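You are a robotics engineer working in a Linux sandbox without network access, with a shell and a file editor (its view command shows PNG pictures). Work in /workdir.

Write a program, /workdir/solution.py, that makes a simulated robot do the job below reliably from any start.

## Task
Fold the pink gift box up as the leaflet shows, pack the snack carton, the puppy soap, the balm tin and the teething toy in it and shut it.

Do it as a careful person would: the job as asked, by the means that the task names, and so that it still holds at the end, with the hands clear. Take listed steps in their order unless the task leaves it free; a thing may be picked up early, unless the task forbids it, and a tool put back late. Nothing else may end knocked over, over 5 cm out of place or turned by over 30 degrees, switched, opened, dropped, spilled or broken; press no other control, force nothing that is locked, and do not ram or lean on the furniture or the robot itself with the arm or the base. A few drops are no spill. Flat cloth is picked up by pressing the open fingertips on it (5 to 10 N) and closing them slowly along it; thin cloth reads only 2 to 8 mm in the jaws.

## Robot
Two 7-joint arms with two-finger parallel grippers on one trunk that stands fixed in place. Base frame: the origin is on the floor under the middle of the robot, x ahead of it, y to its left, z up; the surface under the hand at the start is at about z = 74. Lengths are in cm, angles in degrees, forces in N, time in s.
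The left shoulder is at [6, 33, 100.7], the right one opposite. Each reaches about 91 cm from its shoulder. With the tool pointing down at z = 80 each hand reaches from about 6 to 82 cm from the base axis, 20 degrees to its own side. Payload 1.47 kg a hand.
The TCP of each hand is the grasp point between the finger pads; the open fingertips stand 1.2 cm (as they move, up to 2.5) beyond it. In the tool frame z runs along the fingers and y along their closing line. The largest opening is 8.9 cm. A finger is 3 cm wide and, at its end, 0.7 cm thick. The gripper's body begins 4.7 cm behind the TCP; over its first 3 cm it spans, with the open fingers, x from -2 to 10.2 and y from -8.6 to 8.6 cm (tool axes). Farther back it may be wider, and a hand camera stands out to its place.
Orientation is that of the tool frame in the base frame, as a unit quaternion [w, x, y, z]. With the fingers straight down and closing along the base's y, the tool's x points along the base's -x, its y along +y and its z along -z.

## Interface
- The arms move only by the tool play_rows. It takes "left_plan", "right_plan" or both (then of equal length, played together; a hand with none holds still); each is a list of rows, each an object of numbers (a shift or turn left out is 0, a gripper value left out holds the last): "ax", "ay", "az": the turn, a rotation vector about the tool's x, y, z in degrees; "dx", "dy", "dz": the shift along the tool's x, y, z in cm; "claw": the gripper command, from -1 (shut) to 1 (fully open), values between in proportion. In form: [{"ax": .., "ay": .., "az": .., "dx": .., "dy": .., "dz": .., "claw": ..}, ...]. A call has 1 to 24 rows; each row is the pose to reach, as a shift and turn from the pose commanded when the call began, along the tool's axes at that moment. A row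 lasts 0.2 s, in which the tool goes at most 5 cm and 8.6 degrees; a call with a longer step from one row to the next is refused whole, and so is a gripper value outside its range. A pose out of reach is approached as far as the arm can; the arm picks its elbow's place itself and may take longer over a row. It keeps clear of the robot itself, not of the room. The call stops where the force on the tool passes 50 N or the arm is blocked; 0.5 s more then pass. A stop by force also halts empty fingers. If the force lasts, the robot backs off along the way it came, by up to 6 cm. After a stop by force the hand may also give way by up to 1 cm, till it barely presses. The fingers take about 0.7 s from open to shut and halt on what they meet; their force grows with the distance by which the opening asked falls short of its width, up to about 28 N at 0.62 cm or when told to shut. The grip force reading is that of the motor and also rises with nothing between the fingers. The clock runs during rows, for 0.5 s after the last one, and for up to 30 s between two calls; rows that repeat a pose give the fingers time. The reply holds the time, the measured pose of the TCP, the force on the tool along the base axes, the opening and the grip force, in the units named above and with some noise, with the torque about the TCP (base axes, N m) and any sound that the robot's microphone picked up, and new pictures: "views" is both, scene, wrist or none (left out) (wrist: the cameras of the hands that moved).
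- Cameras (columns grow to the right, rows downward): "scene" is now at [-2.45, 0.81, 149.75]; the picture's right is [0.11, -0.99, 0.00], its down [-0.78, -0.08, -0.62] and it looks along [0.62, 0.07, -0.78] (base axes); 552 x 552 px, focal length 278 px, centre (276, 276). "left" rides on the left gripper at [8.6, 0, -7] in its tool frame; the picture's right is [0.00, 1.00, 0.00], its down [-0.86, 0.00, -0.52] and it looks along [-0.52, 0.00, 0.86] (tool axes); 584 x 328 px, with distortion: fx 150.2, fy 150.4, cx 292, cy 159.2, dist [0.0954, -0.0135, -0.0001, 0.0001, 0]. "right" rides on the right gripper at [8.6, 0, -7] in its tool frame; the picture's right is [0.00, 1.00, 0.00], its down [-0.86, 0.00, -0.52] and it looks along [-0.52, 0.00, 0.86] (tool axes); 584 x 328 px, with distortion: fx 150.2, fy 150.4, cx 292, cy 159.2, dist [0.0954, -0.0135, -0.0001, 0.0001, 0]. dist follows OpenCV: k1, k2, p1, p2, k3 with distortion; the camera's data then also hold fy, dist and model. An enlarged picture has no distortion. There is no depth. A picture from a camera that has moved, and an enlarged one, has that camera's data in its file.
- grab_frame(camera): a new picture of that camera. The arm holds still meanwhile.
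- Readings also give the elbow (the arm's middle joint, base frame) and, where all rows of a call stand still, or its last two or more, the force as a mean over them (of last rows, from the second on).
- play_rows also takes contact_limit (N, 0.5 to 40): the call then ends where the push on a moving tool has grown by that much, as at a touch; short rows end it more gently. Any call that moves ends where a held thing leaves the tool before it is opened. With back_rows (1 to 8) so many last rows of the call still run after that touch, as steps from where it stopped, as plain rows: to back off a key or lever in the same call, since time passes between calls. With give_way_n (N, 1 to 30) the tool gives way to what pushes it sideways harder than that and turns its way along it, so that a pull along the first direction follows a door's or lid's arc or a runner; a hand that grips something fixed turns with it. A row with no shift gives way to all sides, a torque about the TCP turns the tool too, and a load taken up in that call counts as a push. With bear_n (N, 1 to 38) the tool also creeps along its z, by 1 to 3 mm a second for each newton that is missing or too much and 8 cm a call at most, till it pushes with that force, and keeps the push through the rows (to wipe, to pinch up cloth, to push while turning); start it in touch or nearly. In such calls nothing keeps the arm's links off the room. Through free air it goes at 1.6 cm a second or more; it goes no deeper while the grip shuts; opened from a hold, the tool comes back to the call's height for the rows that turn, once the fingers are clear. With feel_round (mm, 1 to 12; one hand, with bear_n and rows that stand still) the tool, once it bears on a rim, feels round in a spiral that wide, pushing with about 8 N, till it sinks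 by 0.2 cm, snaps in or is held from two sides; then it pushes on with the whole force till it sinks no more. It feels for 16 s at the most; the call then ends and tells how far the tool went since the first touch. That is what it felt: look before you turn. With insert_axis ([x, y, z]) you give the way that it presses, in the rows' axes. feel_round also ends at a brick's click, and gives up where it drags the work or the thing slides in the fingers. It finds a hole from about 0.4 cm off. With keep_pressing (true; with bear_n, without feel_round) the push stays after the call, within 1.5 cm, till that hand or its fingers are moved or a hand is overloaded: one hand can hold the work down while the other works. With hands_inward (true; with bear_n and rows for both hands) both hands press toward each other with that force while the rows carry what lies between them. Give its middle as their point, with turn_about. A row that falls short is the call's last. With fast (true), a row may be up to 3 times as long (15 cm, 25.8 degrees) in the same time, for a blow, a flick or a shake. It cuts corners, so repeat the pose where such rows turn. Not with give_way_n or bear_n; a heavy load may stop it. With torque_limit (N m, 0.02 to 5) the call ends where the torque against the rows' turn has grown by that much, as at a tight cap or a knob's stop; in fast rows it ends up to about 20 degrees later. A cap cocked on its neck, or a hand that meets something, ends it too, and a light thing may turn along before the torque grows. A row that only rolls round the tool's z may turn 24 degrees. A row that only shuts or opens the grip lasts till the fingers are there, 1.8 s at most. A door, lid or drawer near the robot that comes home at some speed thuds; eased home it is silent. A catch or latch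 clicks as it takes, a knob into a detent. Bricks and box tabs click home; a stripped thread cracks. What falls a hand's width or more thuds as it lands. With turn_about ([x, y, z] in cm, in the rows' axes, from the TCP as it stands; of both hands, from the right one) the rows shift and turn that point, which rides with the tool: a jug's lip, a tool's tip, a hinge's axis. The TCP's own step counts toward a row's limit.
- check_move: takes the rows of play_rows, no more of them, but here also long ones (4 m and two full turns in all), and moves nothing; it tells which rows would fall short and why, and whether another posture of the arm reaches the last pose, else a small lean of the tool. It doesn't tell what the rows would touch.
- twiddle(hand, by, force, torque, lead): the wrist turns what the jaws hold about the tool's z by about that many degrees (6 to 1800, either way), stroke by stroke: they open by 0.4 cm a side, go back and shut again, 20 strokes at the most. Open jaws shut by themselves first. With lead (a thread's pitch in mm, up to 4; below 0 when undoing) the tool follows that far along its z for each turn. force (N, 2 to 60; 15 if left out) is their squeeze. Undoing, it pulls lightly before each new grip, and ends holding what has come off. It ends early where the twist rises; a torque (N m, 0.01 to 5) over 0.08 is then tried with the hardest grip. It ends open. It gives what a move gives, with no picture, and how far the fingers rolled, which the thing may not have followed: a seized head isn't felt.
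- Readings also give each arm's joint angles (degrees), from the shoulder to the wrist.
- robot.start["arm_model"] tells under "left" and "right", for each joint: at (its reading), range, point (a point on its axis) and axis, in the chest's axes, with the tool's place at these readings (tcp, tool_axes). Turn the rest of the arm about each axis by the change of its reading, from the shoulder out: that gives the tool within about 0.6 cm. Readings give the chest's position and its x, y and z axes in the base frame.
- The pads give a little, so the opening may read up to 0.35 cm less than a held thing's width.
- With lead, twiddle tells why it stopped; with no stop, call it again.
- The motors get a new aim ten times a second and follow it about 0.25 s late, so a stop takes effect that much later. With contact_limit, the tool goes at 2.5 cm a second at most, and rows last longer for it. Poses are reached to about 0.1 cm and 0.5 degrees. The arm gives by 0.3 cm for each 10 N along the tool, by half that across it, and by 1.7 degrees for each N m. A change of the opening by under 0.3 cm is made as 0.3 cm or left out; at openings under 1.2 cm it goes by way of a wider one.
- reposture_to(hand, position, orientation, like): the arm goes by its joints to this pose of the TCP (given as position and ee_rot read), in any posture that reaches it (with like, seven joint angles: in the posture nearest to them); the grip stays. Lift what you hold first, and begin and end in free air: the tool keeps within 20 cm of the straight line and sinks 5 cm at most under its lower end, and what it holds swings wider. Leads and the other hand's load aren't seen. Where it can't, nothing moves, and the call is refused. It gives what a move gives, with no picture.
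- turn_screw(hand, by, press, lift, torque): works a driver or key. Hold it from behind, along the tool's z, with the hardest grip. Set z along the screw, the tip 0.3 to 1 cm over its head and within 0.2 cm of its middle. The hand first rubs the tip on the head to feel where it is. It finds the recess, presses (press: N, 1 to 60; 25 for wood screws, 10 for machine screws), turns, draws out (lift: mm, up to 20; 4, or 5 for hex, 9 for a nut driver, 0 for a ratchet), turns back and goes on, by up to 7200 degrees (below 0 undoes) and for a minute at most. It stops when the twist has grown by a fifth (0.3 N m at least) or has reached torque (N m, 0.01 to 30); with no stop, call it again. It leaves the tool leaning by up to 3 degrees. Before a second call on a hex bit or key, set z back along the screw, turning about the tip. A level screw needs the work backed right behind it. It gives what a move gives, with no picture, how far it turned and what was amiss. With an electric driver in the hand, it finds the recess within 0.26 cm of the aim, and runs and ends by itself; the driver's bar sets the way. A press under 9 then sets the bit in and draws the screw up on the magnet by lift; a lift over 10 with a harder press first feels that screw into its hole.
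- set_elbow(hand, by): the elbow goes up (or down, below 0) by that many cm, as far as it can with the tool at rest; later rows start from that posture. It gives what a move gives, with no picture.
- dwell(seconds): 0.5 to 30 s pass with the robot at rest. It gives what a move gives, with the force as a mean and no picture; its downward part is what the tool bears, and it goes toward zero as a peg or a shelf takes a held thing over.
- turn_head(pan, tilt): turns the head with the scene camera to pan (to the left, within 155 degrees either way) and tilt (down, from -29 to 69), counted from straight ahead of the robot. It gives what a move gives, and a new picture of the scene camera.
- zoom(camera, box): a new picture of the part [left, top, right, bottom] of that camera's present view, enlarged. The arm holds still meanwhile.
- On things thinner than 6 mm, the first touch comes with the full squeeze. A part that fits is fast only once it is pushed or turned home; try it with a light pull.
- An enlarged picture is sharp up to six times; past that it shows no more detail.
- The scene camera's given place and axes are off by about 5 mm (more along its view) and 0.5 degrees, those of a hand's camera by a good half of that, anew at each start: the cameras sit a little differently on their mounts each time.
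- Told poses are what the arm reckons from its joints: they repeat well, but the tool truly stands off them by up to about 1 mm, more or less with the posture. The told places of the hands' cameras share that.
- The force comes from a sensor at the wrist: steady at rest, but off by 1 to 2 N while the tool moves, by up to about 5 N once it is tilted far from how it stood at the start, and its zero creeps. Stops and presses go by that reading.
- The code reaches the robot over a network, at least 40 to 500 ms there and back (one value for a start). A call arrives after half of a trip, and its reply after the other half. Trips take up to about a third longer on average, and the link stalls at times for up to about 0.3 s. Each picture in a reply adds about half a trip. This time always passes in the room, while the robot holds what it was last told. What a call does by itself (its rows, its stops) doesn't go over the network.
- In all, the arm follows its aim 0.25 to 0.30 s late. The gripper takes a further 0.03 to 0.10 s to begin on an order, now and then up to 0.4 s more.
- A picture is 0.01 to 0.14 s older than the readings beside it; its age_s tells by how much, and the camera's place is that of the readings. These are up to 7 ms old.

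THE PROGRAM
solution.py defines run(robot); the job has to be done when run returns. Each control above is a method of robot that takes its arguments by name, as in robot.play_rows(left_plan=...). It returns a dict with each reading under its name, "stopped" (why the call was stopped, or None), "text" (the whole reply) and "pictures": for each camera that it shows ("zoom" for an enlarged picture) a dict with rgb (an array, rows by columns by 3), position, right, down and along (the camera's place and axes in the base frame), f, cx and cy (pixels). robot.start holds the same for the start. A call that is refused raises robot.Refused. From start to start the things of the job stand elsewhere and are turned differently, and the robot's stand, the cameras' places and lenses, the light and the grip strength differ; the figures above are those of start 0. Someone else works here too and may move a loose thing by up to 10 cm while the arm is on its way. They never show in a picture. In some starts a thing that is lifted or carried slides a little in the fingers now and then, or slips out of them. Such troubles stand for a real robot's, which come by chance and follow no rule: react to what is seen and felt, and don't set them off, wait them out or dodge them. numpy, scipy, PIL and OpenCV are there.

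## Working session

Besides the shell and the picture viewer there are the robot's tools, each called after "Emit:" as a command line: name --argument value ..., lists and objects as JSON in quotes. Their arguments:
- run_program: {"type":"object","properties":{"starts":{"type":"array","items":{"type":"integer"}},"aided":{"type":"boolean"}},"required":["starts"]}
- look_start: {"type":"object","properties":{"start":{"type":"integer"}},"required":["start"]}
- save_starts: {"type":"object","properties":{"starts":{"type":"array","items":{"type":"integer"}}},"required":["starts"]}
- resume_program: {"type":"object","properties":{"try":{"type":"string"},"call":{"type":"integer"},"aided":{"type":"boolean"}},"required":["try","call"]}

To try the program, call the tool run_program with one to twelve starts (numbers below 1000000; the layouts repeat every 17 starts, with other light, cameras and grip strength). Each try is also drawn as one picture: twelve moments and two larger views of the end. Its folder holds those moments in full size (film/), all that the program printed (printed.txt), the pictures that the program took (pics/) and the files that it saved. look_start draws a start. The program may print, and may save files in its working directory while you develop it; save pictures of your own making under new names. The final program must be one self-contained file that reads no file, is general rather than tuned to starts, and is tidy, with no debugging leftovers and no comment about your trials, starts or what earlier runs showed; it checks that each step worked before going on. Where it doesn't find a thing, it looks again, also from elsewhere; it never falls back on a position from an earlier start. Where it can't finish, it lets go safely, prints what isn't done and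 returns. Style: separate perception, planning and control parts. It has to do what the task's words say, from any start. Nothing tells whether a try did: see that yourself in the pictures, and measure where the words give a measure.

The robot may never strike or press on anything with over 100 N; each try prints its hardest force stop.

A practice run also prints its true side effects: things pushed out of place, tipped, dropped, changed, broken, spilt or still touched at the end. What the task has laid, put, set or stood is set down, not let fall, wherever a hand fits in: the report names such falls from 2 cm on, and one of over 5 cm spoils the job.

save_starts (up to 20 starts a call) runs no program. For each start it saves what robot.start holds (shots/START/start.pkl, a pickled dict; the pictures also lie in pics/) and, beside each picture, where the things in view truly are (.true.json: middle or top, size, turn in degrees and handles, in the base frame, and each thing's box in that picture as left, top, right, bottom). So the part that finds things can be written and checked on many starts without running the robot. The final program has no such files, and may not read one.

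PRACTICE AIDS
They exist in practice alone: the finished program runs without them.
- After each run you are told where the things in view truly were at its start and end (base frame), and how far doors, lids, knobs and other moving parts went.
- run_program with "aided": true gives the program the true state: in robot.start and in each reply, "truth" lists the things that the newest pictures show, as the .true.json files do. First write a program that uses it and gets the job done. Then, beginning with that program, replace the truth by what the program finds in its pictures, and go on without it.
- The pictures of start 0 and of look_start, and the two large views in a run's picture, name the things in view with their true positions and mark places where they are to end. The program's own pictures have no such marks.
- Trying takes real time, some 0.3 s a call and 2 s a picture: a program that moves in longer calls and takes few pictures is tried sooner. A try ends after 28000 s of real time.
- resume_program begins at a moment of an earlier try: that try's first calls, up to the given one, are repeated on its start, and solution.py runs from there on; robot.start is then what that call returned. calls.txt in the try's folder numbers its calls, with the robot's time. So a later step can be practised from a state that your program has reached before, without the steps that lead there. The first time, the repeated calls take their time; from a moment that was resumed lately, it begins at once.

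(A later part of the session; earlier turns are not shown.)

Emit:
run_program --starts '[29,46,33,32,28,19,20,30,31,41]' --aided true

```text
start 29: the program ran to its end; ended at 626 s after 302 calls; force stops 0; side effects: none; picture: runs/053_start29/film.png
truly, at the start (base frame, cm): pink gift box middle [57.1, 24.2, 74.1], turned -109.0 degrees; snack carton middle [64.3, -8.4, 75.8], turned 26.0 degrees; pink gift box inside top [57.4, 24.1, 74.3], turned -109.0 degrees; puppy soap middle [57.9, -4.0, 75.7], turned 33.0 degrees; balm tin middle [64.1, -16.3, 75.7], turned 29.0 degrees; teething toy middle [70.5, -20.1, 75.7], turned 34.0 degrees; pink gift box right front ear middle [45.3, 16.5, 74.1], turned to -0.0 degrees (shut 90.0, open 0.0); pink gift box right wall top middle [52.3, 10.0, 74.1], turned to 0.0 degrees (shut 90.0, open 0.0); pink gift box right inner wall middle [51.2, 7.0, 74.1], turned to 0.0 degrees (shut 90.0, open 0.0); pink gift box right outer wall middle [53.3, 13.1, 74.1], turned to -0.0 degrees (shut 90.0, open 0.0); pink gift box front wall middle [48.8, 27.0, 74.1], turned to 0.0 degrees (shut 90.0, open 0.0); gift goods board middle [64.5, -11.8, 74.6], turned 29.0 degrees; pink gift box right back ear middle [61.7, 10.9, 74.1], turned to 0.0 degrees (shut 90.0, open 0.0); pink gift box left front ear middle [52.4, 37.5, 74.1], turned to -0.0 degrees (shut 90.0, open 0.0)
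truly, at the end (base frame, cm): pink gift box middle [47.9, 24.0, 74.1], turned -90.0 degrees; snack carton middle [50.0, 20.7, 75.3], turned -180.0 degrees; pink gift box inside top [48.3, 24.0, 74.3], turned -90.0 degrees; puppy soap middle [57.9, -4.0, 75.7], turned 33.0 degrees; balm tin middle [64.1, -16.3, 75.7], turned 29.0 degrees; teething toy middle [70.5, -20.1, 75.7], turned 34.0 degrees; pink gift box right lid wing middle [53.8, 14.1, 85.8], turned to -0.8 degrees (shut 90.0, open 0.0); pink gift box tuck flap middle [53.7, 24.0, 94.0], turned to 1.2 degrees (shut 90.0, open 0.0); pink gift box left lid wing middle [53.9, 33.8, 85.8], turned to 0.0 degrees (shut 90.0, open 0.0); pink gift box right wall top middle [47.9, 15.5, 79.9], turned to 93.7 degrees (shut 90.0, open 0.0); pink gift box right back ear middle [51.1, 15.5, 76.9], turned to 89.5 degrees (shut 90.0, open 0.0); pink gift box lid middle [53.8, 24.0, 85.7], turned to -0.1 degrees (shut 90.0, open 0.0); pink gift box left wall top middle [48.0, 32.5, 79.9], turned to 92.8 degrees (shut 90.0, open 0.0); pink gift box right outer wall middle [47.9, 15.2, 77.1], turned to 89.6 degrees (shut 90.0, open 0.0); gift goods board middle [64.5, -11.8, 74.6], turned 29.0 degrees; pink gift box right inner wall middle [47.9, 15.8, 77.1], turned to 86.1 degrees (shut 90.0, open 0.0)
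truly, parts that move: pink gift box right front ear turns from 90 (shut) to 0 (open) degrees: -0 at the start, -50.4 to 153.2 on the way, 89.5 at the end; pink gift box right wall top turns from 90 (shut) to 0 (open) degrees: 0 at the start, -0.4 to 126.6 on the way, 93.7 at the end; pink gift box right inner wall turns from 90 (shut) to 0 (open) degrees: 0 at the start, 0 to 109.7 on the way, 86.1 at the end; pink gift box right outer wall turns from 90 (shut) to 0 (open) degrees: -0 at the start, -0 to 90.5 on the way, 89.6 at the end; pink gift box front wall turns from 90 (shut) to 0 (open) degrees: 0 at the start, -0.3 to 152.4 on the way, 90 at the end; pink gift box right back ear turns from 90 (shut) to 0 (open) degrees: 0 at the start, -42.4 to 147.8 on the way, 89.5 at the end; pink gift box left front ear turns from 90 (shut) to 0 (open) degrees: -0 at the start, -50.4 to 153.1 on the way, 89.5 at the end; pink gift box left outer wall turns from 90 (shut) to 0 (open) degrees: -0 at the start, -0 to 90.5 on the way, 89.6 at the end
Not done: pack the goods, shut the box (could not pack the puppy soap).

start 46: the program ran to its end; ended at 960 s after 438 calls; force stops 0; side effects: none; picture: runs/053_start46/film.png
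truly, at the start (base frame, cm): pink gift box middle [57.1, 24.2, 74.1], turned -109.0 degrees; snack carton middle [64.3, -8.5, 75.8], turned 26.0 degrees; pink gift box inside top [57.5, 24.1, 74.3], turned -109.0 degrees; puppy soap middle [57.9, -4.0, 75.7], turned 33.0 degrees; balm tin middle [64.1, -16.4, 75.7], turned 29.0 degrees; teething toy middle [70.5, -20.2, 75.7], turned 34.0 degrees; pink gift box right front ear middle [45.3, 16.5, 74.1], turned to -0.0 degrees (shut 90.0, open 0.0); pink gift box front wall middle [48.8, 27.0, 74.1], turned to 0.0 degrees (shut 90.0, open 0.0); pink gift box right outer wall middle [53.3, 13.1, 74.1], turned to -0.0 degrees (shut 90.0, open 0.0); pink gift box right wall top middle [52.3, 10.0, 74.1], turned to 0.0 degrees (shut 90.0, open 0.0); pink gift box right inner wall middle [51.3, 7.0, 74.1], turned to 0.0 degrees (shut 90.0, open 0.0); pink gift box left front ear middle [52.4, 37.5, 74.1], turned to -0.0 degrees (shut 90.0, open 0.0); pink gift box right back ear middle [61.7, 10.9, 74.1], turned to 0.0 degrees (shut 90.0, open 0.0); pink gift box back wall middle [65.4, 21.4, 74.1], turned to -0.0 degrees (shut 90.0, open 0.0); pink gift box left outer wall middle [60.8, 35.3, 74.1], turned to -0.0 degrees (shut 90.0, open 0.0); pink gift box left wall top middle [61.9, 38.4, 74.1], turned to 0.0 degrees (shut 90.0, open 0.0)
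truly, at the end (base frame, cm): pink gift box middle [47.8, 16.5, 74.1], turned -92.0 degrees; snack carton middle [49.6, 12.8, 75.3], turned 177.0 degrees; pink gift box inside top [48.2, 16.5, 74.3], turned -92.0 degrees; puppy soap middle [51.0, 20.0, 75.2], turned 86.0 degrees; balm tin middle [46.8, 21.0, 75.2], turned 51.0 degrees; teething toy middle [44.3, 14.2, 75.2], turned 88.0 degrees; pink gift box left wall top middle [48.1, 25.0, 79.9], turned to 94.4 degrees (shut 90.0, open 0.0); pink gift box left front ear middle [44.8, 25.1, 76.9], turned to 89.5 degrees (shut 90.0, open 0.0); pink gift box left outer wall middle [48.1, 25.3, 77.1], turned to 89.6 degrees (shut 90.0, open 0.0); pink gift box left lid wing middle [48.0, 23.8, 77.8], turned to 100.7 degrees (shut 90.0, open 0.0); pink gift box left inner wall middle [48.1, 24.7, 77.0], turned to 85.7 degrees (shut 90.0, open 0.0); pink gift box right wall top middle [47.4, 8.0, 79.9], turned to 93.8 degrees (shut 90.0, open 0.0); pink gift box left back ear middle [51.3, 24.9, 76.9], turned to 89.5 degrees (shut 90.0, open 0.0); pink gift box right outer wall middle [47.4, 7.7, 77.1], turned to 89.6 degrees (shut 90.0, open 0.0); pink gift box right front ear middle [44.1, 8.1, 76.9], turned to 89.5 degrees (shut 90.0, open 0.0); pink gift box right inner wall middle [47.4, 8.3, 77.1], turned to 86.2 degrees (shut 90.0, open 0.0)
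truly, parts that move: pink gift box right front ear turns from 90 (shut) to 0 (open) degrees: -0 at the start, -51.2 to 153.5 on the way, 89.5 at the end; pink gift box front wall turns from 90 (shut) to 0 (open) degrees: 0 at the start, -0.1 to 152.6 on the way, 89.6 at the end; pink gift box right outer wall turns from 90 (shut) to 0 (open) degrees: -0 at the start, -0 to 90.5 on the way, 89.6 at the end; pink gift box right wall top turns from 90 (shut) to 0 (open) degrees: 0 at the start, -0.4 to 126.4 on the way, 93.8 at the end; pink gift box right inner wall turns from 90 (shut) to 0 (open) degrees: 0 at the start, 0 to 107.6 on the way, 86.2 at the end; pink gift box left front ear turns from 90 (shut) to 0 (open) degrees: -0 at the start, -51.2 to 152.6 on the way, 89.5 at the end; pink gift box right back ear turns from 90 (shut) to 0 (open) degrees: 0 at the start, -33.8 to 148.5 on the way, 89.5 at the end; pink gift box back wall turns from 90 (shut) to 0 (open) degrees: -0 at the start, -0.9 to 149.5 on the way, 90.8 at the end
The gift box is folded, packed and shut.

start 33: the program ran to its end; ended at 796 s after 366 calls; force stops 0; side effects: none; picture: runs/053_start33/film.png
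truly, at the start (base frame, cm): pink gift box middle [58.9, 27.9, 74.1], turned -104.0 degrees; snack carton middle [58.5, -15.0, 75.8], turned -108.0 degrees; pink gift box inside top [59.3, 27.8, 74.3], turned -104.0 degrees; puppy soap middle [66.1, -13.4, 75.7], turned -101.0 degrees; balm tin middle [52.9, -9.4, 75.7], turned -105.0 degrees; teething toy middle [45.8, -11.3, 75.7], turned -100.0 degrees; gift goods board middle [55.9, -12.8, 74.6], turned -105.0 degrees; pink gift box right inner wall middle [54.6, 10.3, 74.1], turned to 0.0 degrees (shut 90.0, open 0.0); pink gift box right front ear middle [47.8, 19.2, 74.1], turned to -0.0 degrees (shut 90.0, open 0.0); pink gift box front wall middle [50.3, 30.0, 74.1], turned to 0.0 degrees (shut 90.0, open 0.0); pink gift box right wall top middle [55.3, 13.3, 74.1], turned to 0.0 degrees (shut 90.0, open 0.0); pink gift box right outer wall middle [56.1, 16.5, 74.1], turned to -0.0 degrees (shut 90.0, open 0.0); pink gift box left front ear middle [53.1, 40.7, 74.1], turned to -0.0 degrees (shut 90.0, open 0.0); pink gift box right back ear middle [64.7, 15.1, 74.1], turned to 0.0 degrees (shut 90.0, open 0.0); pink gift box left outer wall middle [61.6, 39.3, 74.1], turned to -0.0 degrees (shut 90.0, open 0.0); pink gift box back wall middle [67.4, 25.8, 74.1], turned to -0.0 degrees (shut 90.0, open 0.0)
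truly, at the end (base frame, cm): pink gift box middle [47.5, 22.1, 74.1], turned -93.0 degrees; snack carton middle [49.1, 18.3, 75.3], turned -4.0 degrees; pink gift box inside top [47.9, 22.1, 74.3], turned -93.0 degrees; puppy soap middle [51.2, 25.5, 75.2], turned -95.0 degrees; balm tin middle [46.6, 26.5, 75.2], turned -97.0 degrees; teething toy middle [43.7, 19.8, 75.2], turned -93.0 degrees; pink gift box left wall top middle [48.0, 30.6, 79.9], turned to 92.8 degrees (shut 90.0, open 0.0); pink gift box left front ear middle [44.7, 30.8, 76.9], turned to 89.5 degrees (shut 90.0, open 0.0); pink gift box left outer wall middle [48.0, 31.0, 77.1], turned to 89.6 degrees (shut 90.0, open 0.0); pink gift box left lid wing middle [47.8, 29.4, 77.9], turned to 101.7 degrees (shut 90.0, open 0.0); pink gift box left inner wall middle [47.9, 30.3, 77.1], turned to 87.5 degrees (shut 90.0, open 0.0); pink gift box right wall top middle [47.0, 13.6, 79.9], turned to 93.8 degrees (shut 90.0, open 0.0); gift goods board middle [56.0, -12.7, 74.6], turned -105.0 degrees; pink gift box left back ear middle [51.2, 30.4, 76.9], turned to 89.5 degrees (shut 90.0, open 0.0); pink gift box right outer wall middle [47.0, 13.3, 77.1], turned to 89.6 degrees (shut 90.0, open 0.0); pink gift box right front ear middle [43.7, 13.8, 76.9], turned to 89.5 degrees (shut 90.0, open 0.0)
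truly, parts that move: pink gift box right inner wall turns from 90 (shut) to 0 (open) degrees: 0 at the start, 0 to 110.1 on the way, 86.3 at the end; pink gift box right front ear turns from 90 (shut) to 0 (open) degrees: -0 at the start, -49.5 to 154.9 on the way, 89.5 at the end; pink gift box front wall turns from 90 (shut) to 0 (open) degrees: 0 at the start, -0.1 to 152.1 on the way, 89.6 at the end; pink gift box right wall top turns from 90 (shut) to 0 (open) degrees: 0 at the start, -0.4 to 126.8 on the way, 93.8 at the end; pink gift box right outer wall turns from 90 (shut) to 0 (open) degrees: -0 at the start, -0 to 90.5 on the way, 89.6 at the end; pink gift box left front ear turns from 90 (shut) to 0 (open) degrees: -0 at the start, -49.5 to 152.2 on the way, 89.5 at the end; pink gift box right back ear turns from 90 (shut) to 0 (open) degrees: 0 at the start, -44.1 to 146 on the way, 89.5 at the end; pink gift box left outer wall turns from 90 (shut) to 0 (open) degrees: -0 at the start, -0 to 90.5 on the way, 89.6 at the end
The gift box is folded, packed and shut.

start 32: the program ran to its end; ended at 697 s after 285 calls; force stops 0; side effects: none; picture: runs/053_start32/film.png
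truly, at the start (base frame, cm): pink gift box middle [57.6, 15.4, 74.1], turned -3.0 degrees; snack carton middle [76.7, -15.9, 75.8], turned -86.0 degrees; pink gift box inside top [57.7, 15.8, 74.3], turned -3.0 degrees; puppy soap middle [83.2, -11.5, 75.7], turned -79.0 degrees; balm tin middle [69.5, -12.7, 75.7], turned -83.0 degrees; teething toy middle [63.6, -17.2, 75.7], turned -78.0 degrees; gift goods board middle [73.5, -14.7, 74.6], turned -83.0 degrees; pink gift box left wall top middle [42.7, 16.2, 74.1], turned to -0.0 degrees (shut 90.0, open 0.0); pink gift box left inner wall middle [39.5, 16.3, 74.1], turned to -0.0 degrees (shut 90.0, open 0.0); pink gift box left outer wall middle [45.9, 16.0, 74.1], turned to -0.0 degrees (shut 90.0, open 0.0); pink gift box left back ear middle [47.0, 24.6, 74.1], turned to 0.0 degrees (shut 90.0, open 0.0); pink gift box left front ear middle [46.1, 7.3, 74.1], turned to -0.0 degrees (shut 90.0, open 0.0); pink gift box left lid wing middle [48.7, 33.4, 74.1], turned to 0.0 degrees (shut 90.0, open 0.0); pink gift box back wall middle [58.1, 24.2, 74.1], turned to -0.0 degrees (shut 90.0, open 0.0); pink gift box front wall middle [57.2, 6.6, 74.1], turned to 0.0 degrees (shut 90.0, open 0.0); pink gift box lid middle [58.5, 32.8, 74.1], turned to -0.0 degrees (shut 90.0, open 0.0)
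truly, at the end (base frame, cm): pink gift box middle [47.9, 14.0, 74.1], turned -90.0 degrees; snack carton middle [76.7, -15.9, 75.8], turned -86.0 degrees; pink gift box inside top [48.3, 14.0, 74.3], turned -90.0 degrees; puppy soap middle [83.2, -11.5, 75.7], turned -79.0 degrees; balm tin middle [69.5, -12.7, 75.7], turned -83.0 degrees; teething toy middle [63.6, -17.2, 75.7], turned -78.0 degrees; gift goods board middle [73.5, -14.7, 74.6], turned -83.0 degrees; pink gift box left lid wing middle [53.6, 23.8, 85.8], turned to 0.1 degrees (shut 90.0, open 0.0); pink gift box left wall top middle [47.9, 22.5, 79.9], turned to 94.6 degrees (shut 90.0, open 0.0); pink gift box left outer wall middle [47.9, 22.8, 77.1], turned to 89.6 degrees (shut 90.0, open 0.0); pink gift box left front ear middle [44.6, 22.5, 76.9], turned to 89.5 degrees (shut 90.0, open 0.0); pink gift box tuck flap middle [53.2, 14.0, 94.0], turned to 1.4 degrees (shut 90.0, open 0.0); pink gift box left inner wall middle [47.9, 22.2, 77.0], turned to 85.9 degrees (shut 90.0, open 0.0); pink gift box left back ear middle [51.2, 22.5, 76.9], turned to 89.5 degrees (shut 90.0, open 0.0); pink gift box lid middle [53.5, 14.0, 85.7], turned to 1.2 degrees (shut 90.0, open 0.0); pink gift box right lid wing middle [53.5, 4.1, 85.8], turned to -1.0 degrees (shut 90.0, open 0.0)
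truly, parts that move: pink gift box left wall top turns from 90 (shut) to 0 (open) degrees: -0 at the start, -0 to 127.2 on the way, 94.6 at the end; pink gift box left inner wall turns from 90 (shut) to 0 (open) degrees: -0 at the start, -0 to 109.6 on the way, 85.9 at the end; pink gift box left outer wall turns from 90 (shut) to 0 (open) degrees: -0 at the start, -0 to 90.4 on the way, 89.6 at the end; pink gift box left back ear turns from 90 (shut) to 0 (open) degrees: 0 at the start, -48.4 to 149.2 on the way, 89.5 at the end; pink gift box left front ear turns from 90 (shut) to 0 (open) degrees: -0 at the start, -49.2 to 152 on the way, 89.5 at the end; pink gift box left lid wing turns from 90 (shut) to 0 (open) degrees: 0 at the start, 0 to 0.1 on the way, 0.1 at the end; pink gift box back wall turns from 90 (shut) to 0 (open) degrees: -0 at the start, -0.8 to 153.3 on the way, 90.7 at the end; pink gift box front wall turns from 90 (shut) to 0 (open) degrees: 0 at the start, -0.1 to 152 on the way, 89.6 at the end
Not done: pack the goods, shut the box (could not pack the snack carton).

start 28: the program ran to its end; ended at 921 s after 386 calls; force stops 0; side effects: none; picture: runs/053_start28/film.png
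truly, at the start (base frame, cm): pink gift box middle [55.6, 21.8, 74.1], turned -101.0 degrees; snack carton middle [71.7, -17.2, 75.8], turned 72.0 degrees; pink gift box inside top [56.0, 21.7, 74.3], turned -101.0 degrees; puppy soap middle [64.0, -18.7, 75.7], turned 79.0 degrees; balm tin middle [77.2, -22.8, 75.7], turned 75.0 degrees; teething toy middle [84.4, -20.8, 75.7], turned 80.0 degrees; pink gift box right front ear middle [44.9, 12.6, 74.1], turned to -0.0 degrees (shut 90.0, open 0.0); pink gift box front wall middle [47.0, 23.5, 74.1], turned to 0.0 degrees (shut 90.0, open 0.0); pink gift box right outer wall middle [53.3, 10.2, 74.1], turned to -0.0 degrees (shut 90.0, open 0.0); pink gift box right wall top middle [52.6, 7.1, 74.1], turned to 0.0 degrees (shut 90.0, open 0.0); pink gift box right inner wall middle [52.0, 4.0, 74.1], turned to 0.0 degrees (shut 90.0, open 0.0); pink gift box left front ear middle [49.2, 34.4, 74.1], turned to -0.0 degrees (shut 90.0, open 0.0); pink gift box right back ear middle [61.9, 9.2, 74.1], turned to 0.0 degrees (shut 90.0, open 0.0); pink gift box back wall middle [64.2, 20.0, 74.1], turned to -0.0 degrees (shut 90.0, open 0.0); pink gift box left outer wall middle [57.9, 33.3, 74.1], turned to -0.0 degrees (shut 90.0, open 0.0); pink gift box left wall top middle [58.5, 36.5, 74.1], turned to 0.0 degrees (shut 90.0, open 0.0)
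truly, at the end (base frame, cm): pink gift box middle [48.0, 14.2, 74.1], turned -92.0 degrees; snack carton middle [49.9, 10.4, 75.3], turned -2.0 degrees; pink gift box inside top [48.4, 14.2, 74.3], turned -92.0 degrees; puppy soap middle [51.4, 17.5, 75.2], turned 86.0 degrees; balm tin middle [47.1, 18.4, 75.2], turned 99.0 degrees; teething toy middle [44.2, 11.7, 75.2], turned 88.0 degrees; pink gift box left wall top middle [48.3, 22.7, 79.9], turned to 94.4 degrees (shut 90.0, open 0.0); pink gift box left front ear middle [45.0, 22.8, 76.9], turned to 89.5 degrees (shut 90.0, open 0.0); pink gift box left outer wall middle [48.3, 23.0, 77.1], turned to 89.6 degrees (shut 90.0, open 0.0); pink gift box left lid wing middle [48.2, 21.4, 77.8], turned to 102.1 degrees (shut 90.0, open 0.0); pink gift box left inner wall middle [48.3, 22.4, 77.0], turned to 85.8 degrees (shut 90.0, open 0.0); pink gift box right wall top middle [47.6, 5.7, 79.9], turned to 93.8 degrees (shut 90.0, open 0.0); pink gift box left back ear middle [51.5, 22.6, 76.9], turned to 89.5 degrees (shut 90.0, open 0.0); pink gift box right outer wall middle [47.6, 5.3, 77.1], turned to 89.6 degrees (shut 90.0, open 0.0); pink gift box right front ear middle [44.3, 5.8, 76.9], turned to 89.5 degrees (shut 90.0, open 0.0); pink gift box right inner wall middle [47.7, 6.0, 77.1], turned to 86.2 degrees (shut 90.0, open 0.0)
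truly, parts that move: pink gift box right front ear turns from 90 (shut) to 0 (open) degrees: -0 at the start, -50.1 to 150.9 on the way, 89.5 at the end; pink gift box front wall turns from 90 (shut) to 0 (open) degrees: 0 at the start, 0 to 152.3 on the way, 89.6 at the end; pink gift box right outer wall turns from 90 (shut) to 0 (open) degrees: -0 at the start, -0 to 90.5 on the way, 89.6 at the end; pink gift box right wall top turns from 90 (shut) to 0 (open) degrees: 0 at the start, -0.5 to 127.8 on the way, 93.8 at the end; pink gift box right inner wall turns from 90 (shut) to 0 (open) degrees: 0 at the start, 0 to 109.3 on the way, 86.2 at the end; pink gift box left front ear turns from 90 (shut) to 0 (open) degrees: -0 at the start, -50.1 to 152.1 on the way, 89.5 at the end; pink gift box right back ear turns from 90 (shut) to 0 (open) degrees: 0 at the start, -32.6 to 147.7 on the way, 89.5 at the end; pink gift box back wall turns from 90 (shut) to 0 (open) degrees: -0 at the start, -0.6 to 149.3 on the way, 90.3 at the end
The gift box is folded, packed and shut.

start 19: the program ran to its end; ended at 787 s after 362 calls; force stops 0; side effects: none; picture: runs/053_start19/film.png
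truly, at the start (base frame, cm): pink gift box middle [58.4, 24.5, 74.1], turned -82.0 degrees; snack carton middle [61.5, -18.7, 75.8], turned -110.0 degrees; pink gift box inside top [58.8, 24.5, 74.3], turned -82.0 degrees; puppy soap middle [69.2, -17.3, 75.7], turned -103.0 degrees; balm tin middle [56.1, -12.9, 75.7], turned -107.0 degrees; teething toy middle [48.9, -14.6, 75.7], turned -102.0 degrees; gift goods board middle [59.1, -16.4, 74.6], turned -107.0 degrees; pink gift box front wall middle [49.7, 23.3, 74.1], turned to 0.0 degrees (shut 90.0, open 0.0); pink gift box right front ear middle [51.3, 12.3, 74.1], turned to -0.0 degrees (shut 90.0, open 0.0); pink gift box right outer wall middle [59.9, 12.8, 74.1], turned to -0.0 degrees (shut 90.0, open 0.0); pink gift box left front ear middle [48.3, 34.4, 74.1], turned to -0.0 degrees (shut 90.0, open 0.0); pink gift box right wall top middle [60.4, 9.6, 74.1], turned to 0.0 degrees (shut 90.0, open 0.0); pink gift box right inner wall middle [60.8, 6.5, 74.1], turned to 0.0 degrees (shut 90.0, open 0.0); pink gift box left outer wall middle [56.8, 36.1, 74.1], turned to -0.0 degrees (shut 90.0, open 0.0); pink gift box right back ear middle [68.5, 14.6, 74.1], turned to 0.0 degrees (shut 90.0, open 0.0); pink gift box back wall middle [67.1, 25.7, 74.1], turned to -0.0 degrees (shut 90.0, open 0.0)
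truly, at the end (base frame, cm): pink gift box middle [48.1, 17.3, 74.1], turned -92.0 degrees; snack carton middle [49.9, 13.4, 75.3], turned -2.0 degrees; pink gift box inside top [48.5, 17.2, 74.3], turned -92.0 degrees; puppy soap middle [51.6, 20.5, 75.2], turned -94.0 degrees; balm tin middle [47.2, 21.5, 75.2], turned -92.0 degrees; teething toy middle [44.7, 14.9, 75.2], turned -92.0 degrees; pink gift box left wall top middle [48.4, 25.8, 79.9], turned to 94.3 degrees (shut 90.0, open 0.0); pink gift box left front ear middle [45.1, 25.9, 76.9], turned to 89.5 degrees (shut 90.0, open 0.0); pink gift box left outer wall middle [48.4, 26.1, 77.1], turned to 89.6 degrees (shut 90.0, open 0.0); pink gift box left lid wing middle [48.4, 24.5, 77.7], turned to 102.0 degrees (shut 90.0, open 0.0); pink gift box left inner wall middle [48.4, 25.4, 77.0], turned to 85.9 degrees (shut 90.0, open 0.0); pink gift box right wall top middle [47.8, 8.7, 79.9], turned to 93.8 degrees (shut 90.0, open 0.0); pink gift box left back ear middle [51.7, 25.6, 76.9], turned to 89.5 degrees (shut 90.0, open 0.0); pink gift box right outer wall middle [47.8, 8.4, 77.1], turned to 89.6 degrees (shut 90.0, open 0.0); gift goods board middle [59.0, -16.4, 74.6], turned -107.0 degrees; pink gift box right front ear middle [44.5, 8.9, 76.9], turned to 89.5 degrees (shut 90.0, open 0.0)
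truly, parts that move: pink gift box front wall turns from 90 (shut) to 0 (open) degrees: 0 at the start, -0.1 to 151.8 on the way, 89.8 at the end; pink gift box right front ear turns from 90 (shut) to 0 (open) degrees: -0 at the start, -48.4 to 155 on the way, 89.5 at the end; pink gift box right outer wall turns from 90 (shut) to 0 (open) degrees: -0 at the start, -0 to 90.5 on the way, 89.6 at the end; pink gift box left front ear turns from 90 (shut) to 0 (open) degrees: -0 at the start, -48.4 to 151.6 on the way, 89.5 at the end; pink gift box right wall top turns from 90 (shut) to 0 (open) degrees: 0 at the start, -0.4 to 127 on the way, 93.8 at the end; pink gift box right inner wall turns from 90 (shut) to 0 (open) degrees: 0 at the start, 0 to 109.8 on the way, 86.3 at the end; pink gift box left outer wall turns from 90 (shut) to 0 (open) degrees: -0 at the start, -0 to 90.4 on the way, 89.6 at the end; pink gift box right back ear turns from 90 (shut) to 0 (open) degrees: 0 at the start, -37.2 to 146.7 on the way, 89.5 at the end
The gift box is folded, packed and shut.

start 20: the program ran to its end; ended at 773 s after 368 calls; force stops 0; side effects: none; picture: runs/053_start20/film.png
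truly, at the start (base frame, cm): pink gift box middle [55.9, 21.1, 74.1], turned -101.0 degrees; snack carton middle [67.8, -24.6, 75.8], turned -171.0 degrees; pink gift box inside top [56.3, 21.0, 74.3], turned -101.0 degrees; puppy soap middle [72.7, -30.7, 75.7], turned -164.0 degrees; balm tin middle [70.4, -17.1, 75.7], turned -168.0 degrees; teething toy middle [65.4, -11.6, 75.7], turned -163.0 degrees; pink gift box front wall middle [47.3, 22.7, 74.1], turned to 0.0 degrees (shut 90.0, open 0.0); pink gift box right front ear middle [45.3, 11.8, 74.1], turned to -0.0 degrees (shut 90.0, open 0.0); pink gift box left front ear middle [49.5, 33.6, 74.1], turned to -0.0 degrees (shut 90.0, open 0.0); pink gift box right outer wall middle [53.7, 9.6, 74.1], turned to -0.0 degrees (shut 90.0, open 0.0); pink gift box left outer wall middle [58.1, 32.6, 74.1], turned to -0.0 degrees (shut 90.0, open 0.0); pink gift box right wall top middle [53.1, 6.4, 74.1], turned to 0.0 degrees (shut 90.0, open 0.0); pink gift box back wall middle [64.5, 19.4, 74.1], turned to -0.0 degrees (shut 90.0, open 0.0); pink gift box left wall top middle [58.7, 35.8, 74.1], turned to 0.0 degrees (shut 90.0, open 0.0); pink gift box right inner wall middle [52.5, 3.3, 74.1], turned to 0.0 degrees (shut 90.0, open 0.0); pink gift box right back ear middle [62.3, 8.6, 74.1], turned to 0.0 degrees (shut 90.0, open 0.0)
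truly, at the end (base frame, cm): pink gift box middle [47.8, 14.0, 74.1], turned -93.0 degrees; snack carton middle [49.8, 10.2, 75.3], turned -3.0 degrees; pink gift box inside top [48.2, 14.0, 74.3], turned -93.0 degrees; puppy soap middle [51.5, 17.3, 75.2], turned -95.0 degrees; balm tin middle [47.1, 18.2, 75.2], turned -147.0 degrees; teething toy middle [44.4, 11.5, 75.2], turned -92.0 degrees; pink gift box left wall top middle [48.2, 22.6, 79.9], turned to 92.9 degrees (shut 90.0, open 0.0); pink gift box left front ear middle [44.9, 22.7, 76.9], turned to 89.5 degrees (shut 90.0, open 0.0); pink gift box left outer wall middle [48.2, 22.9, 77.1], turned to 89.6 degrees (shut 90.0, open 0.0); pink gift box left lid wing middle [48.1, 21.3, 77.8], turned to 101.9 degrees (shut 90.0, open 0.0); pink gift box left inner wall middle [48.2, 22.2, 77.1], turned to 87.3 degrees (shut 90.0, open 0.0); pink gift box right wall top middle [47.4, 5.5, 79.9], turned to 93.9 degrees (shut 90.0, open 0.0); pink gift box left back ear middle [51.5, 22.4, 76.9], turned to 89.5 degrees (shut 90.0, open 0.0); pink gift box right outer wall middle [47.4, 5.2, 77.1], turned to 89.6 degrees (shut 90.0, open 0.0); pink gift box right front ear middle [44.1, 5.7, 76.9], turned to 89.5 degrees (shut 90.0, open 0.0); pink gift box right inner wall middle [47.5, 5.9, 77.1], turned to 86.2 degrees (shut 90.0, open 0.0)
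truly, parts that move: pink gift box front wall turns from 90 (shut) to 0 (open) degrees: 0 at the start, -0.1 to 152.4 on the way, 89.7 at the end; pink gift box right front ear turns from 90 (shut) to 0 (open) degrees: -0 at the start, -50.7 to 152 on the way, 89.5 at the end; pink gift box left front ear turns from 90 (shut) to 0 (open) degrees: -0 at the start, -50.7 to 153.2 on the way, 89.5 at the end; pink gift box right outer wall turns from 90 (shut) to 0 (open) degrees: -0 at the start, -0 to 90.5 on the way, 89.6 at the end; pink gift box left outer wall turns from 90 (shut) to 0 (open) degrees: -0 at the start, -0 to 90.4 on the way, 89.6 at the end; pink gift box right wall top turns from 90 (shut) to 0 (open) degrees: 0 at the start, -0.4 to 127.5 on the way, 93.9 at the end; pink gift box back wall turns from 90 (shut) to 0 (open) degrees: -0 at the start, -0.9 to 149.9 on the way, 90.7 at the end; pink gift box left wall top turns from 90 (shut) to 0 (open) degrees: 0 at the start, 0 to 128 on the way, 92.9 at the end
The gift box is folded, packed and shut.

start 30: the program ran to its end; ended at 892 s after 369 calls; force stops 0; side effects: none; picture: runs/053_start30/film.png
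truly, at the start (base frame, cm): pink gift box middle [63.2, 24.5, 74.1], turned -90.0 degrees; snack carton middle [67.6, -28.5, 75.8], turned -145.0 degrees; pink gift box inside top [63.6, 24.5, 74.3], turned -90.0 degrees; puppy soap middle [74.7, -31.9, 75.7], turned -138.0 degrees; balm tin middle [66.5, -20.7, 75.7], turned -142.0 degrees; teething toy middle [59.6, -18.0, 75.7], turned -137.0 degrees; gift goods board middle [66.9, -25.3, 74.6], turned -142.0 degrees; pink gift box right front ear middle [54.6, 13.3, 74.1], turned to -0.0 degrees (shut 90.0, open 0.0); pink gift box front wall middle [54.4, 24.4, 74.1], turned to 0.0 degrees (shut 90.0, open 0.0); pink gift box right inner wall middle [63.3, 6.3, 74.1], turned to 0.0 degrees (shut 90.0, open 0.0); pink gift box right outer wall middle [63.3, 12.7, 74.1], turned to -0.0 degrees (shut 90.0, open 0.0); pink gift box right wall top middle [63.3, 9.5, 74.1], turned to 0.0 degrees (shut 90.0, open 0.0); pink gift box left front ear middle [54.4, 35.5, 74.1], turned to -0.0 degrees (shut 90.0, open 0.0)
truly, at the end (base frame, cm): pink gift box middle [52.5, 13.9, 74.1], turned -92.0 degrees; snack carton middle [54.5, 10.1, 75.3], turned -3.0 degrees; pink gift box inside top [52.9, 13.9, 74.3], turned -92.0 degrees; puppy soap middle [55.9, 17.3, 75.2], turned -93.0 degrees; balm tin middle [51.6, 18.0, 75.2], turned -116.0 degrees; teething toy middle [48.9, 11.4, 75.2], turned -92.0 degrees; pink gift box left wall top middle [52.8, 22.4, 79.9], turned to 94.6 degrees (shut 90.0, open 0.0); pink gift box left front ear middle [49.5, 22.5, 76.9], turned to 89.5 degrees (shut 90.0, open 0.0); pink gift box left outer wall middle [52.8, 22.7, 77.1], turned to 89.6 degrees (shut 90.0, open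 0.0); pink gift box left lid wing middle [52.6, 21.2, 77.9], turned to 102.0 degrees (shut 90.0, open 0.0); pink gift box left inner wall middle [52.8, 22.1, 77.0], turned to 85.6 degrees (shut 90.0, open 0.0); pink gift box right wall top middle [52.3, 5.4, 79.9], turned to 93.8 degrees (shut 90.0, open 0.0); pink gift box left back ear middle [56.0, 22.3, 76.9], turned to 89.5 degrees (shut 90.0, open 0.0); pink gift box right outer wall middle [52.3, 5.0, 77.1], turned to 89.6 degrees (shut 90.0, open 0.0); pink gift box right front ear middle [49.0, 5.5, 76.9], turned to 89.5 degrees (shut 90.0, open 0.0); pink gift box right inner wall middle [52.3, 5.7, 77.1], turned to 86.2 degrees (shut 90.0, open 0.0)
truly, parts that move: pink gift box right front ear turns from 90 (shut) to 0 (open) degrees: -0 at the start, -48.6 to 151.8 on the way, 89.5 at the end; pink gift box front wall turns from 90 (shut) to 0 (open) degrees: 0 at the start, -0.1 to 151.9 on the way, 89.5 at the end; pink gift box right inner wall turns from 90 (shut) to 0 (open) degrees: 0 at the start, 0 to 107.2 on the way, 86.2 at the end; pink gift box right outer wall turns from 90 (shut) to 0 (open) degrees: -0 at the start, -0 to 90.5 on the way, 89.6 at the end; pink gift box right wall top turns from 90 (shut) to 0 (open) degrees: 0 at the start, -0.4 to 127.8 on the way, 93.8 at the end; pink gift box left front ear turns from 90 (shut) to 0 (open) degrees: -0 at the start, -48.6 to 152.6 on the way, 89.5 at the end; pink gift box left inner wall turns from 90 (shut) to 0 (open) degrees: 0 at the start, 0 to 109.5 on the way, 85.6 at the end; pink gift box left wall top turns from 90 (shut) to 0 (open) degrees: 0 at the start, 0 to 129.1 on the way, 94.6 at the end
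The gift box is folded, packed and shut.

start 31: the program ran to its end; ended at 676 s after 282 calls; force stops 0; side effects: puppy soap was let fall 3 cm into its place; picture: runs/053_start31/film.png
truly, at the start (base frame, cm): pink gift box middle [57.8, 22.8, 74.1], turned -108.0 degrees; snack carton middle [66.6, -18.4, 75.8], turned -127.0 degrees; pink gift box inside top [58.2, 22.7, 74.3], turned -108.0 degrees; puppy soap middle [74.4, -19.4, 75.7], turned -120.0 degrees; balm tin middle [63.3, -11.2, 75.7], turned -124.0 degrees; teething toy middle [55.9, -10.7, 75.7], turned -119.0 degrees; pink gift box right front ear middle [46.1, 14.9, 74.1], turned to -0.0 degrees (shut 90.0, open 0.0); pink gift box right outer wall middle [54.2, 11.6, 74.1], turned to -0.0 degrees (shut 90.0, open 0.0); pink gift box right wall top middle [53.2, 8.5, 74.1], turned to 0.0 degrees (shut 90.0, open 0.0); pink gift box front wall middle [49.4, 25.5, 74.1], turned to 0.0 degrees (shut 90.0, open 0.0); pink gift box right inner wall middle [52.2, 5.5, 74.1], turned to 0.0 degrees (shut 90.0, open 0.0); pink gift box right back ear middle [62.6, 9.5, 74.1], turned to 0.0 degrees (shut 90.0, open 0.0); gift goods board middle [65.0, -15.5, 74.6], turned -124.0 degrees; pink gift box back wall middle [66.2, 20.1, 74.1], turned to -0.0 degrees (shut 90.0, open 0.0); pink gift box left front ear middle [53.0, 36.0, 74.1], turned to -0.0 degrees (shut 90.0, open 0.0); pink gift box left outer wall middle [61.4, 34.0, 74.1], turned to -0.0 degrees (shut 90.0, open 0.0)
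truly, at the end (base frame, cm): pink gift box middle [48.0, 14.0, 74.1], turned -90.0 degrees; snack carton middle [50.0, 10.5, 75.3], turned -1.0 degrees; pink gift box inside top [48.4, 14.0, 74.3], turned -90.0 degrees; puppy soap middle [61.7, -16.4, 75.7], turned -122.0 degrees; balm tin middle [63.1, -11.1, 75.7], turned -124.0 degrees; teething toy middle [55.9, -10.7, 75.7], turned -119.0 degrees; pink gift box right lid wing middle [54.0, 4.1, 85.8], turned to 0.0 degrees (shut 90.0, open 0.0); pink gift box left lid wing middle [54.1, 23.8, 85.8], turned to 0.0 degrees (shut 90.0, open 0.0); gift goods board middle [65.0, -15.4, 74.6], turned -124.0 degrees; pink gift box left wall top middle [48.1, 22.5, 79.9], turned to 93.3 degrees (shut 90.0, open 0.0); pink gift box tuck flap middle [54.0, 14.0, 94.0], turned to 1.2 degrees (shut 90.0, open 0.0); pink gift box right wall top middle [48.0, 5.5, 79.9], turned to 93.9 degrees (shut 90.0, open 0.0); pink gift box left outer wall middle [48.1, 22.8, 77.1], turned to 89.6 degrees (shut 90.0, open 0.0); pink gift box left front ear middle [44.8, 22.5, 76.9], turned to 89.5 degrees (shut 90.0, open 0.0); pink gift box right back ear middle [51.3, 5.5, 76.9], turned to 89.5 degrees (shut 90.0, open 0.0); pink gift box left inner wall middle [48.1, 22.2, 77.1], turned to 87.1 degrees (shut 90.0, open 0.0)
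truly, parts that move: pink gift box right front ear turns from 90 (shut) to 0 (open) degrees: -0 at the start, -50.5 to 154.9 on the way, 89.5 at the end; pink gift box right outer wall turns from 90 (shut) to 0 (open) degrees: -0 at the start, -0 to 90.5 on the way, 89.6 at the end; pink gift box right wall top turns from 90 (shut) to 0 (open) degrees: 0 at the start, -0.4 to 125.8 on the way, 93.9 at the end; pink gift box front wall turns from 90 (shut) to 0 (open) degrees: 0 at the start, -0.1 to 152.4 on the way, 89.4 at the end; pink gift box right inner wall turns from 90 (shut) to 0 (open) degrees: 0 at the start, 0 to 109.8 on the way, 86.4 at the end; pink gift box right back ear turns from 90 (shut) to 0 (open) degrees: 0 at the start, -32.5 to 148.5 on the way, 89.5 at the end; pink gift box back wall turns from 90 (shut) to 0 (open) degrees: -0 at the start, -0.7 to 149.2 on the way, 89.4 at the end; pink gift box left front ear turns from 90 (shut) to 0 (open) degrees: -0 at the start, -50.5 to 150.2 on the way, 89.5 at the end
Not done: pack the goods, shut the box (could not pack the puppy soap).

start 41: the program ran to its end; ended at 789 s after 374 calls; force stops 0; side effects: none; picture: runs/053_start41/film.png
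truly, at the start (base frame, cm): pink gift box middle [57.5, 24.4, 74.1], turned -43.0 degrees; snack carton middle [60.7, -16.8, 75.8], turned 67.0 degrees; pink gift box inside top [57.8, 24.6, 74.3], turned -43.0 degrees; puppy soap middle [52.9, -17.8, 75.7], turned 74.0 degrees; balm tin middle [65.7, -22.9, 75.7], turned 70.0 degrees; teething toy middle [73.0, -21.6, 75.7], turned 75.0 degrees; gift goods board middle [63.0, -19.3, 74.6], turned 70.0 degrees; pink gift box front wall middle [51.5, 18.0, 74.1], turned to 0.0 degrees (shut 90.0, open 0.0); pink gift box left front ear middle [43.5, 25.7, 74.1], turned to -0.0 degrees (shut 90.0, open 0.0); pink gift box right front ear middle [59.6, 10.4, 74.1], turned to -0.0 degrees (shut 90.0, open 0.0); pink gift box left outer wall middle [48.9, 32.4, 74.1], turned to -0.0 degrees (shut 90.0, open 0.0); pink gift box left wall top middle [46.6, 34.7, 74.1], turned to 0.0 degrees (shut 90.0, open 0.0); pink gift box left inner wall middle [44.3, 36.8, 74.1], turned to 0.0 degrees (shut 90.0, open 0.0); pink gift box right outer wall middle [66.0, 16.3, 74.1], turned to -0.0 degrees (shut 90.0, open 0.0); pink gift box back wall middle [63.5, 30.8, 74.1], turned to -0.0 degrees (shut 90.0, open 0.0); pink gift box right wall top middle [68.4, 14.0, 74.1], turned to 0.0 degrees (shut 90.0, open 0.0)
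truly, at the end (base frame, cm): pink gift box middle [48.1, 14.0, 74.1], turned -92.0 degrees; snack carton middle [49.9, 10.2, 75.3], turned 177.0 degrees; pink gift box inside top [48.5, 14.0, 74.3], turned -92.0 degrees; puppy soap middle [51.8, 17.3, 75.2], turned 85.0 degrees; balm tin middle [47.4, 18.4, 75.2], turned 96.0 degrees; teething toy middle [44.6, 11.7, 75.2], turned 87.0 degrees; pink gift box left wall top middle [48.4, 22.5, 79.9], turned to 93.8 degrees (shut 90.0, open 0.0); pink gift box left front ear middle [45.1, 22.6, 76.9], turned to 89.5 degrees (shut 90.0, open 0.0); pink gift box left outer wall middle [48.4, 22.8, 77.1], turned to 89.6 degrees (shut 90.0, open 0.0); pink gift box left lid wing middle [48.3, 21.3, 77.8], turned to 101.3 degrees (shut 90.0, open 0.0); pink gift box left inner wall middle [48.4, 22.2, 77.1], turned to 86.4 degrees (shut 90.0, open 0.0); pink gift box right wall top middle [47.7, 5.5, 79.9], turned to 93.9 degrees (shut 90.0, open 0.0); pink gift box left back ear middle [51.6, 22.4, 76.9], turned to 89.5 degrees (shut 90.0, open 0.0); pink gift box right outer wall middle [47.7, 5.1, 77.1], turned to 89.6 degrees (shut 90.0, open 0.0); pink gift box right front ear middle [44.4, 5.6, 76.9], turned to 89.5 degrees (shut 90.0, open 0.0); pink gift box right inner wall middle [47.7, 5.8, 77.1], turned to 86.2 degrees (shut 90.0, open 0.0)
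truly, parts that move: pink gift box front wall turns from 90 (shut) to 0 (open) degrees: 0 at the start, -0.1 to 152.8 on the way, 89.5 at the end; pink gift box left front ear turns from 90 (shut) to 0 (open) degrees: -0 at the start, -52 to 150.8 on the way, 89.5 at the end; pink gift box right front ear turns from 90 (shut) to 0 (open) degrees: -0 at the start, -52 to 151 on the way, 89.5 at the end; pink gift box left outer wall turns from 90 (shut) to 0 (open) degrees: -0 at the start, -0 to 90.4 on the way, 89.6 at the end; pink gift box left wall top turns from 90 (shut) to 0 (open) degrees: 0 at the start, 0 to 127.5 on the way, 93.8 at the end; pink gift box left inner wall turns from 90 (shut) to 0 (open) degrees: 0 at the start, 0 to 109.7 on the way, 86.4 at the end; pink gift box right outer wall turns from 90 (shut) to 0 (open) degrees: -0 at the start, -0 to 90.5 on the way, 89.6 at the end; pink gift box back wall turns from 90 (shut) to 0 (open) degrees: -0 at the start, -0.8 to 148.2 on the way, 90.8 at the end
The gift box is folded, packed and shut.
```

```bash
cd /workdir && for s in 29 32 31; do echo "== $s"; tmp/lg 053_start$s | grep -E "^[0-9]+ pack" | sed 's/pack\.//; s/(right hand)//' | cut -c1-125 | head -32; done
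```

```text
== 29
207 search carton board [23.16 16.84] e [-0.14 -0.07] -0
211 approach.sight carton board [23.14 17.11] e [ 0.13 -0.05] 1
214 pick.sight carton board [23.   17.12] e [0.14 0.09] -0
219 lay -0.1 -0.2 -0.7 e(-0.02 0.02 -0.1) 0.99 Lfe=95/90
222 lay row 3 : TOUCH
227 is_packed.sight carton box [3.27 2.95] e [ 0.76 -0.01] 0
230 search soap board [18.87 10.61] e [ 0.12 -0.06] -2
234 approach.bring_box.pinch_front.hover -0.0 -0.2 -0.2 e(-0.04 -0.04 0.4) 0.96 Lfe=95/90
237 approach.bring_box -0.1 -0.2 -0.6 e(-0.02 -0.00 -0.0) 0.96 Lfe=95/90
244 approach.bring_box -9.1 -0.1 -0.5 e(0.05 0.00 -0.9) 0.99 Lfe=95/90
248 approach.sight soap board [28.16 10.62] e [ 0.25 -0.31] 2
251 pick.sight soap table [30.27 11.1 ] e [ 0.69 -2.43] -2
255 search soap board [27.91 10.51] e [ 0.14 -0.06] 0
259 approach.sight soap board [28.15 10.59] e [ 0.22 -0.3 ] 2
262 pick.sight soap table [29.85 10.98] e [ 0.58 -2.  ] -2
266 search soap board [27.91 10.44] e [ 0.07 -0.06] 0
270 approach.sight soap board [28.16 10.6 ] e [ 0.22 -0.31] 2
273 pick.sight soap table [29.16 11.87] e [ 1.48 -1.33] -2
277 search soap board [27.91 10.44] e [ 0.07 -0.06] 0
281 approach.sight soap board [28.21 10.66] e [ 0.28 -0.37] 0
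284 pick.sight soap table [29.23 12.03] e [ 1.64 -1.4 ] 2
288 search soap board [27.91 10.44] e [ 0.07 -0.06] 0
292 approach.sight soap board [28.22 10.59] e [ 0.21 -0.37] 0
295 pick.sight soap table [29.14 11.91] e [ 1.53 -1.31] 2
== 32
243 search carton board [29.85 29.08] e [ 0.12 -0.03] 0
247 approach.sight carton NOT FOUND
248 search right hand out of reach, approached as far as the arm can: row 1 (row 1: the arm is stretched; short by 1.2 cm and
251 search carton board [29.85 29.01] e [ 0.05 -0.03] -1
255 approach.sight carton NOT FOUND
256 search right hand out of reach, approached as far as the arm can: row 2 (row 2: the arm is stretched; short by 2.4 cm and
259 search carton board [29.86 29.08] e [ 0.13 -0.03] 0
263 approach.sight carton NOT FOUND
264 search right hand out of reach, approached as far as the arm can: row 1 (row 1: the arm is stretched; short by 1.3 cm and
267 search carton board [29.85 29.08] e [ 0.12 -0.03] 2
271 approach.sight carton NOT FOUND
272 search right hand out of reach, approached as far as the arm can: row 3 (row 3: the arm is stretched; short by 3.4 cm and
275 search carton board [29.85 29.09] e [ 0.13 -0.03] 2
279 approach.sight carton NOT FOUND
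== 31
209 search carton board [32.06 19.25] e [ 0.01 -0.01] -2
213 approach.sight carton board [32.1  19.33] e [ 0.09 -0.06] 0
216 pick.sight carton board [32.25 19.48] e [ 0.24 -0.21] 3
221 lay -0.0 -0.0 -0.6 e(-0.06 -0.02 -1.0) 0.99
224 lay row 3 : TOUCH
229 is_packed.sight carton box [3.44 2.99] e [ 0.87 -0.02] -0
232 search soap board [33.12 27.33] e [ 0.3  -0.21] -2
234 approach.sight soap board [32.92 27.18] e [ 0.15 -0.01] 2
237 pick.sight soap board [32.99 27.3 ] e [ 0.26 -0.08] 2
243 search soap board [30.13 14.44] e [ 0.16 -0.  ] 0
245 approach.sight soap board [30.23 14.56] e [ 0.28 -0.1 ] 0
247 pick row 7 : TOUCH
248 pick.sight soap board [30.38 14.66] e [ 0.37 -0.25] -2
252 search soap board [30.2  14.44] e [ 0.16 -0.07] 0
254 approach.sight soap board [30.24 14.58] e [ 0.29 -0.11] 0
256 pick row 7 : TOUCH
257 pick.sight soap board [30.4  14.71] e [ 0.42 -0.27] -2
261 search soap board [30.15 14.44] e [ 0.16 -0.02] 0
263 approach.sight soap board [30.18 14.5 ] e [ 0.22 -0.06] 0
265 pick row 7 : TOUCH
266 pick.sight soap board [30.35 14.7 ] e [ 0.41 -0.22] -1
270 search soap board [30.2  14.44] e [ 0.16 -0.07] 0
272 approach.sight soap board [30.29 14.46] e [ 0.18 -0.16] -1
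274 pick row 7 : TOUCH
275 pick.sight soap table [31.36 15.53] e [ 1.23 -1.25] 0
```

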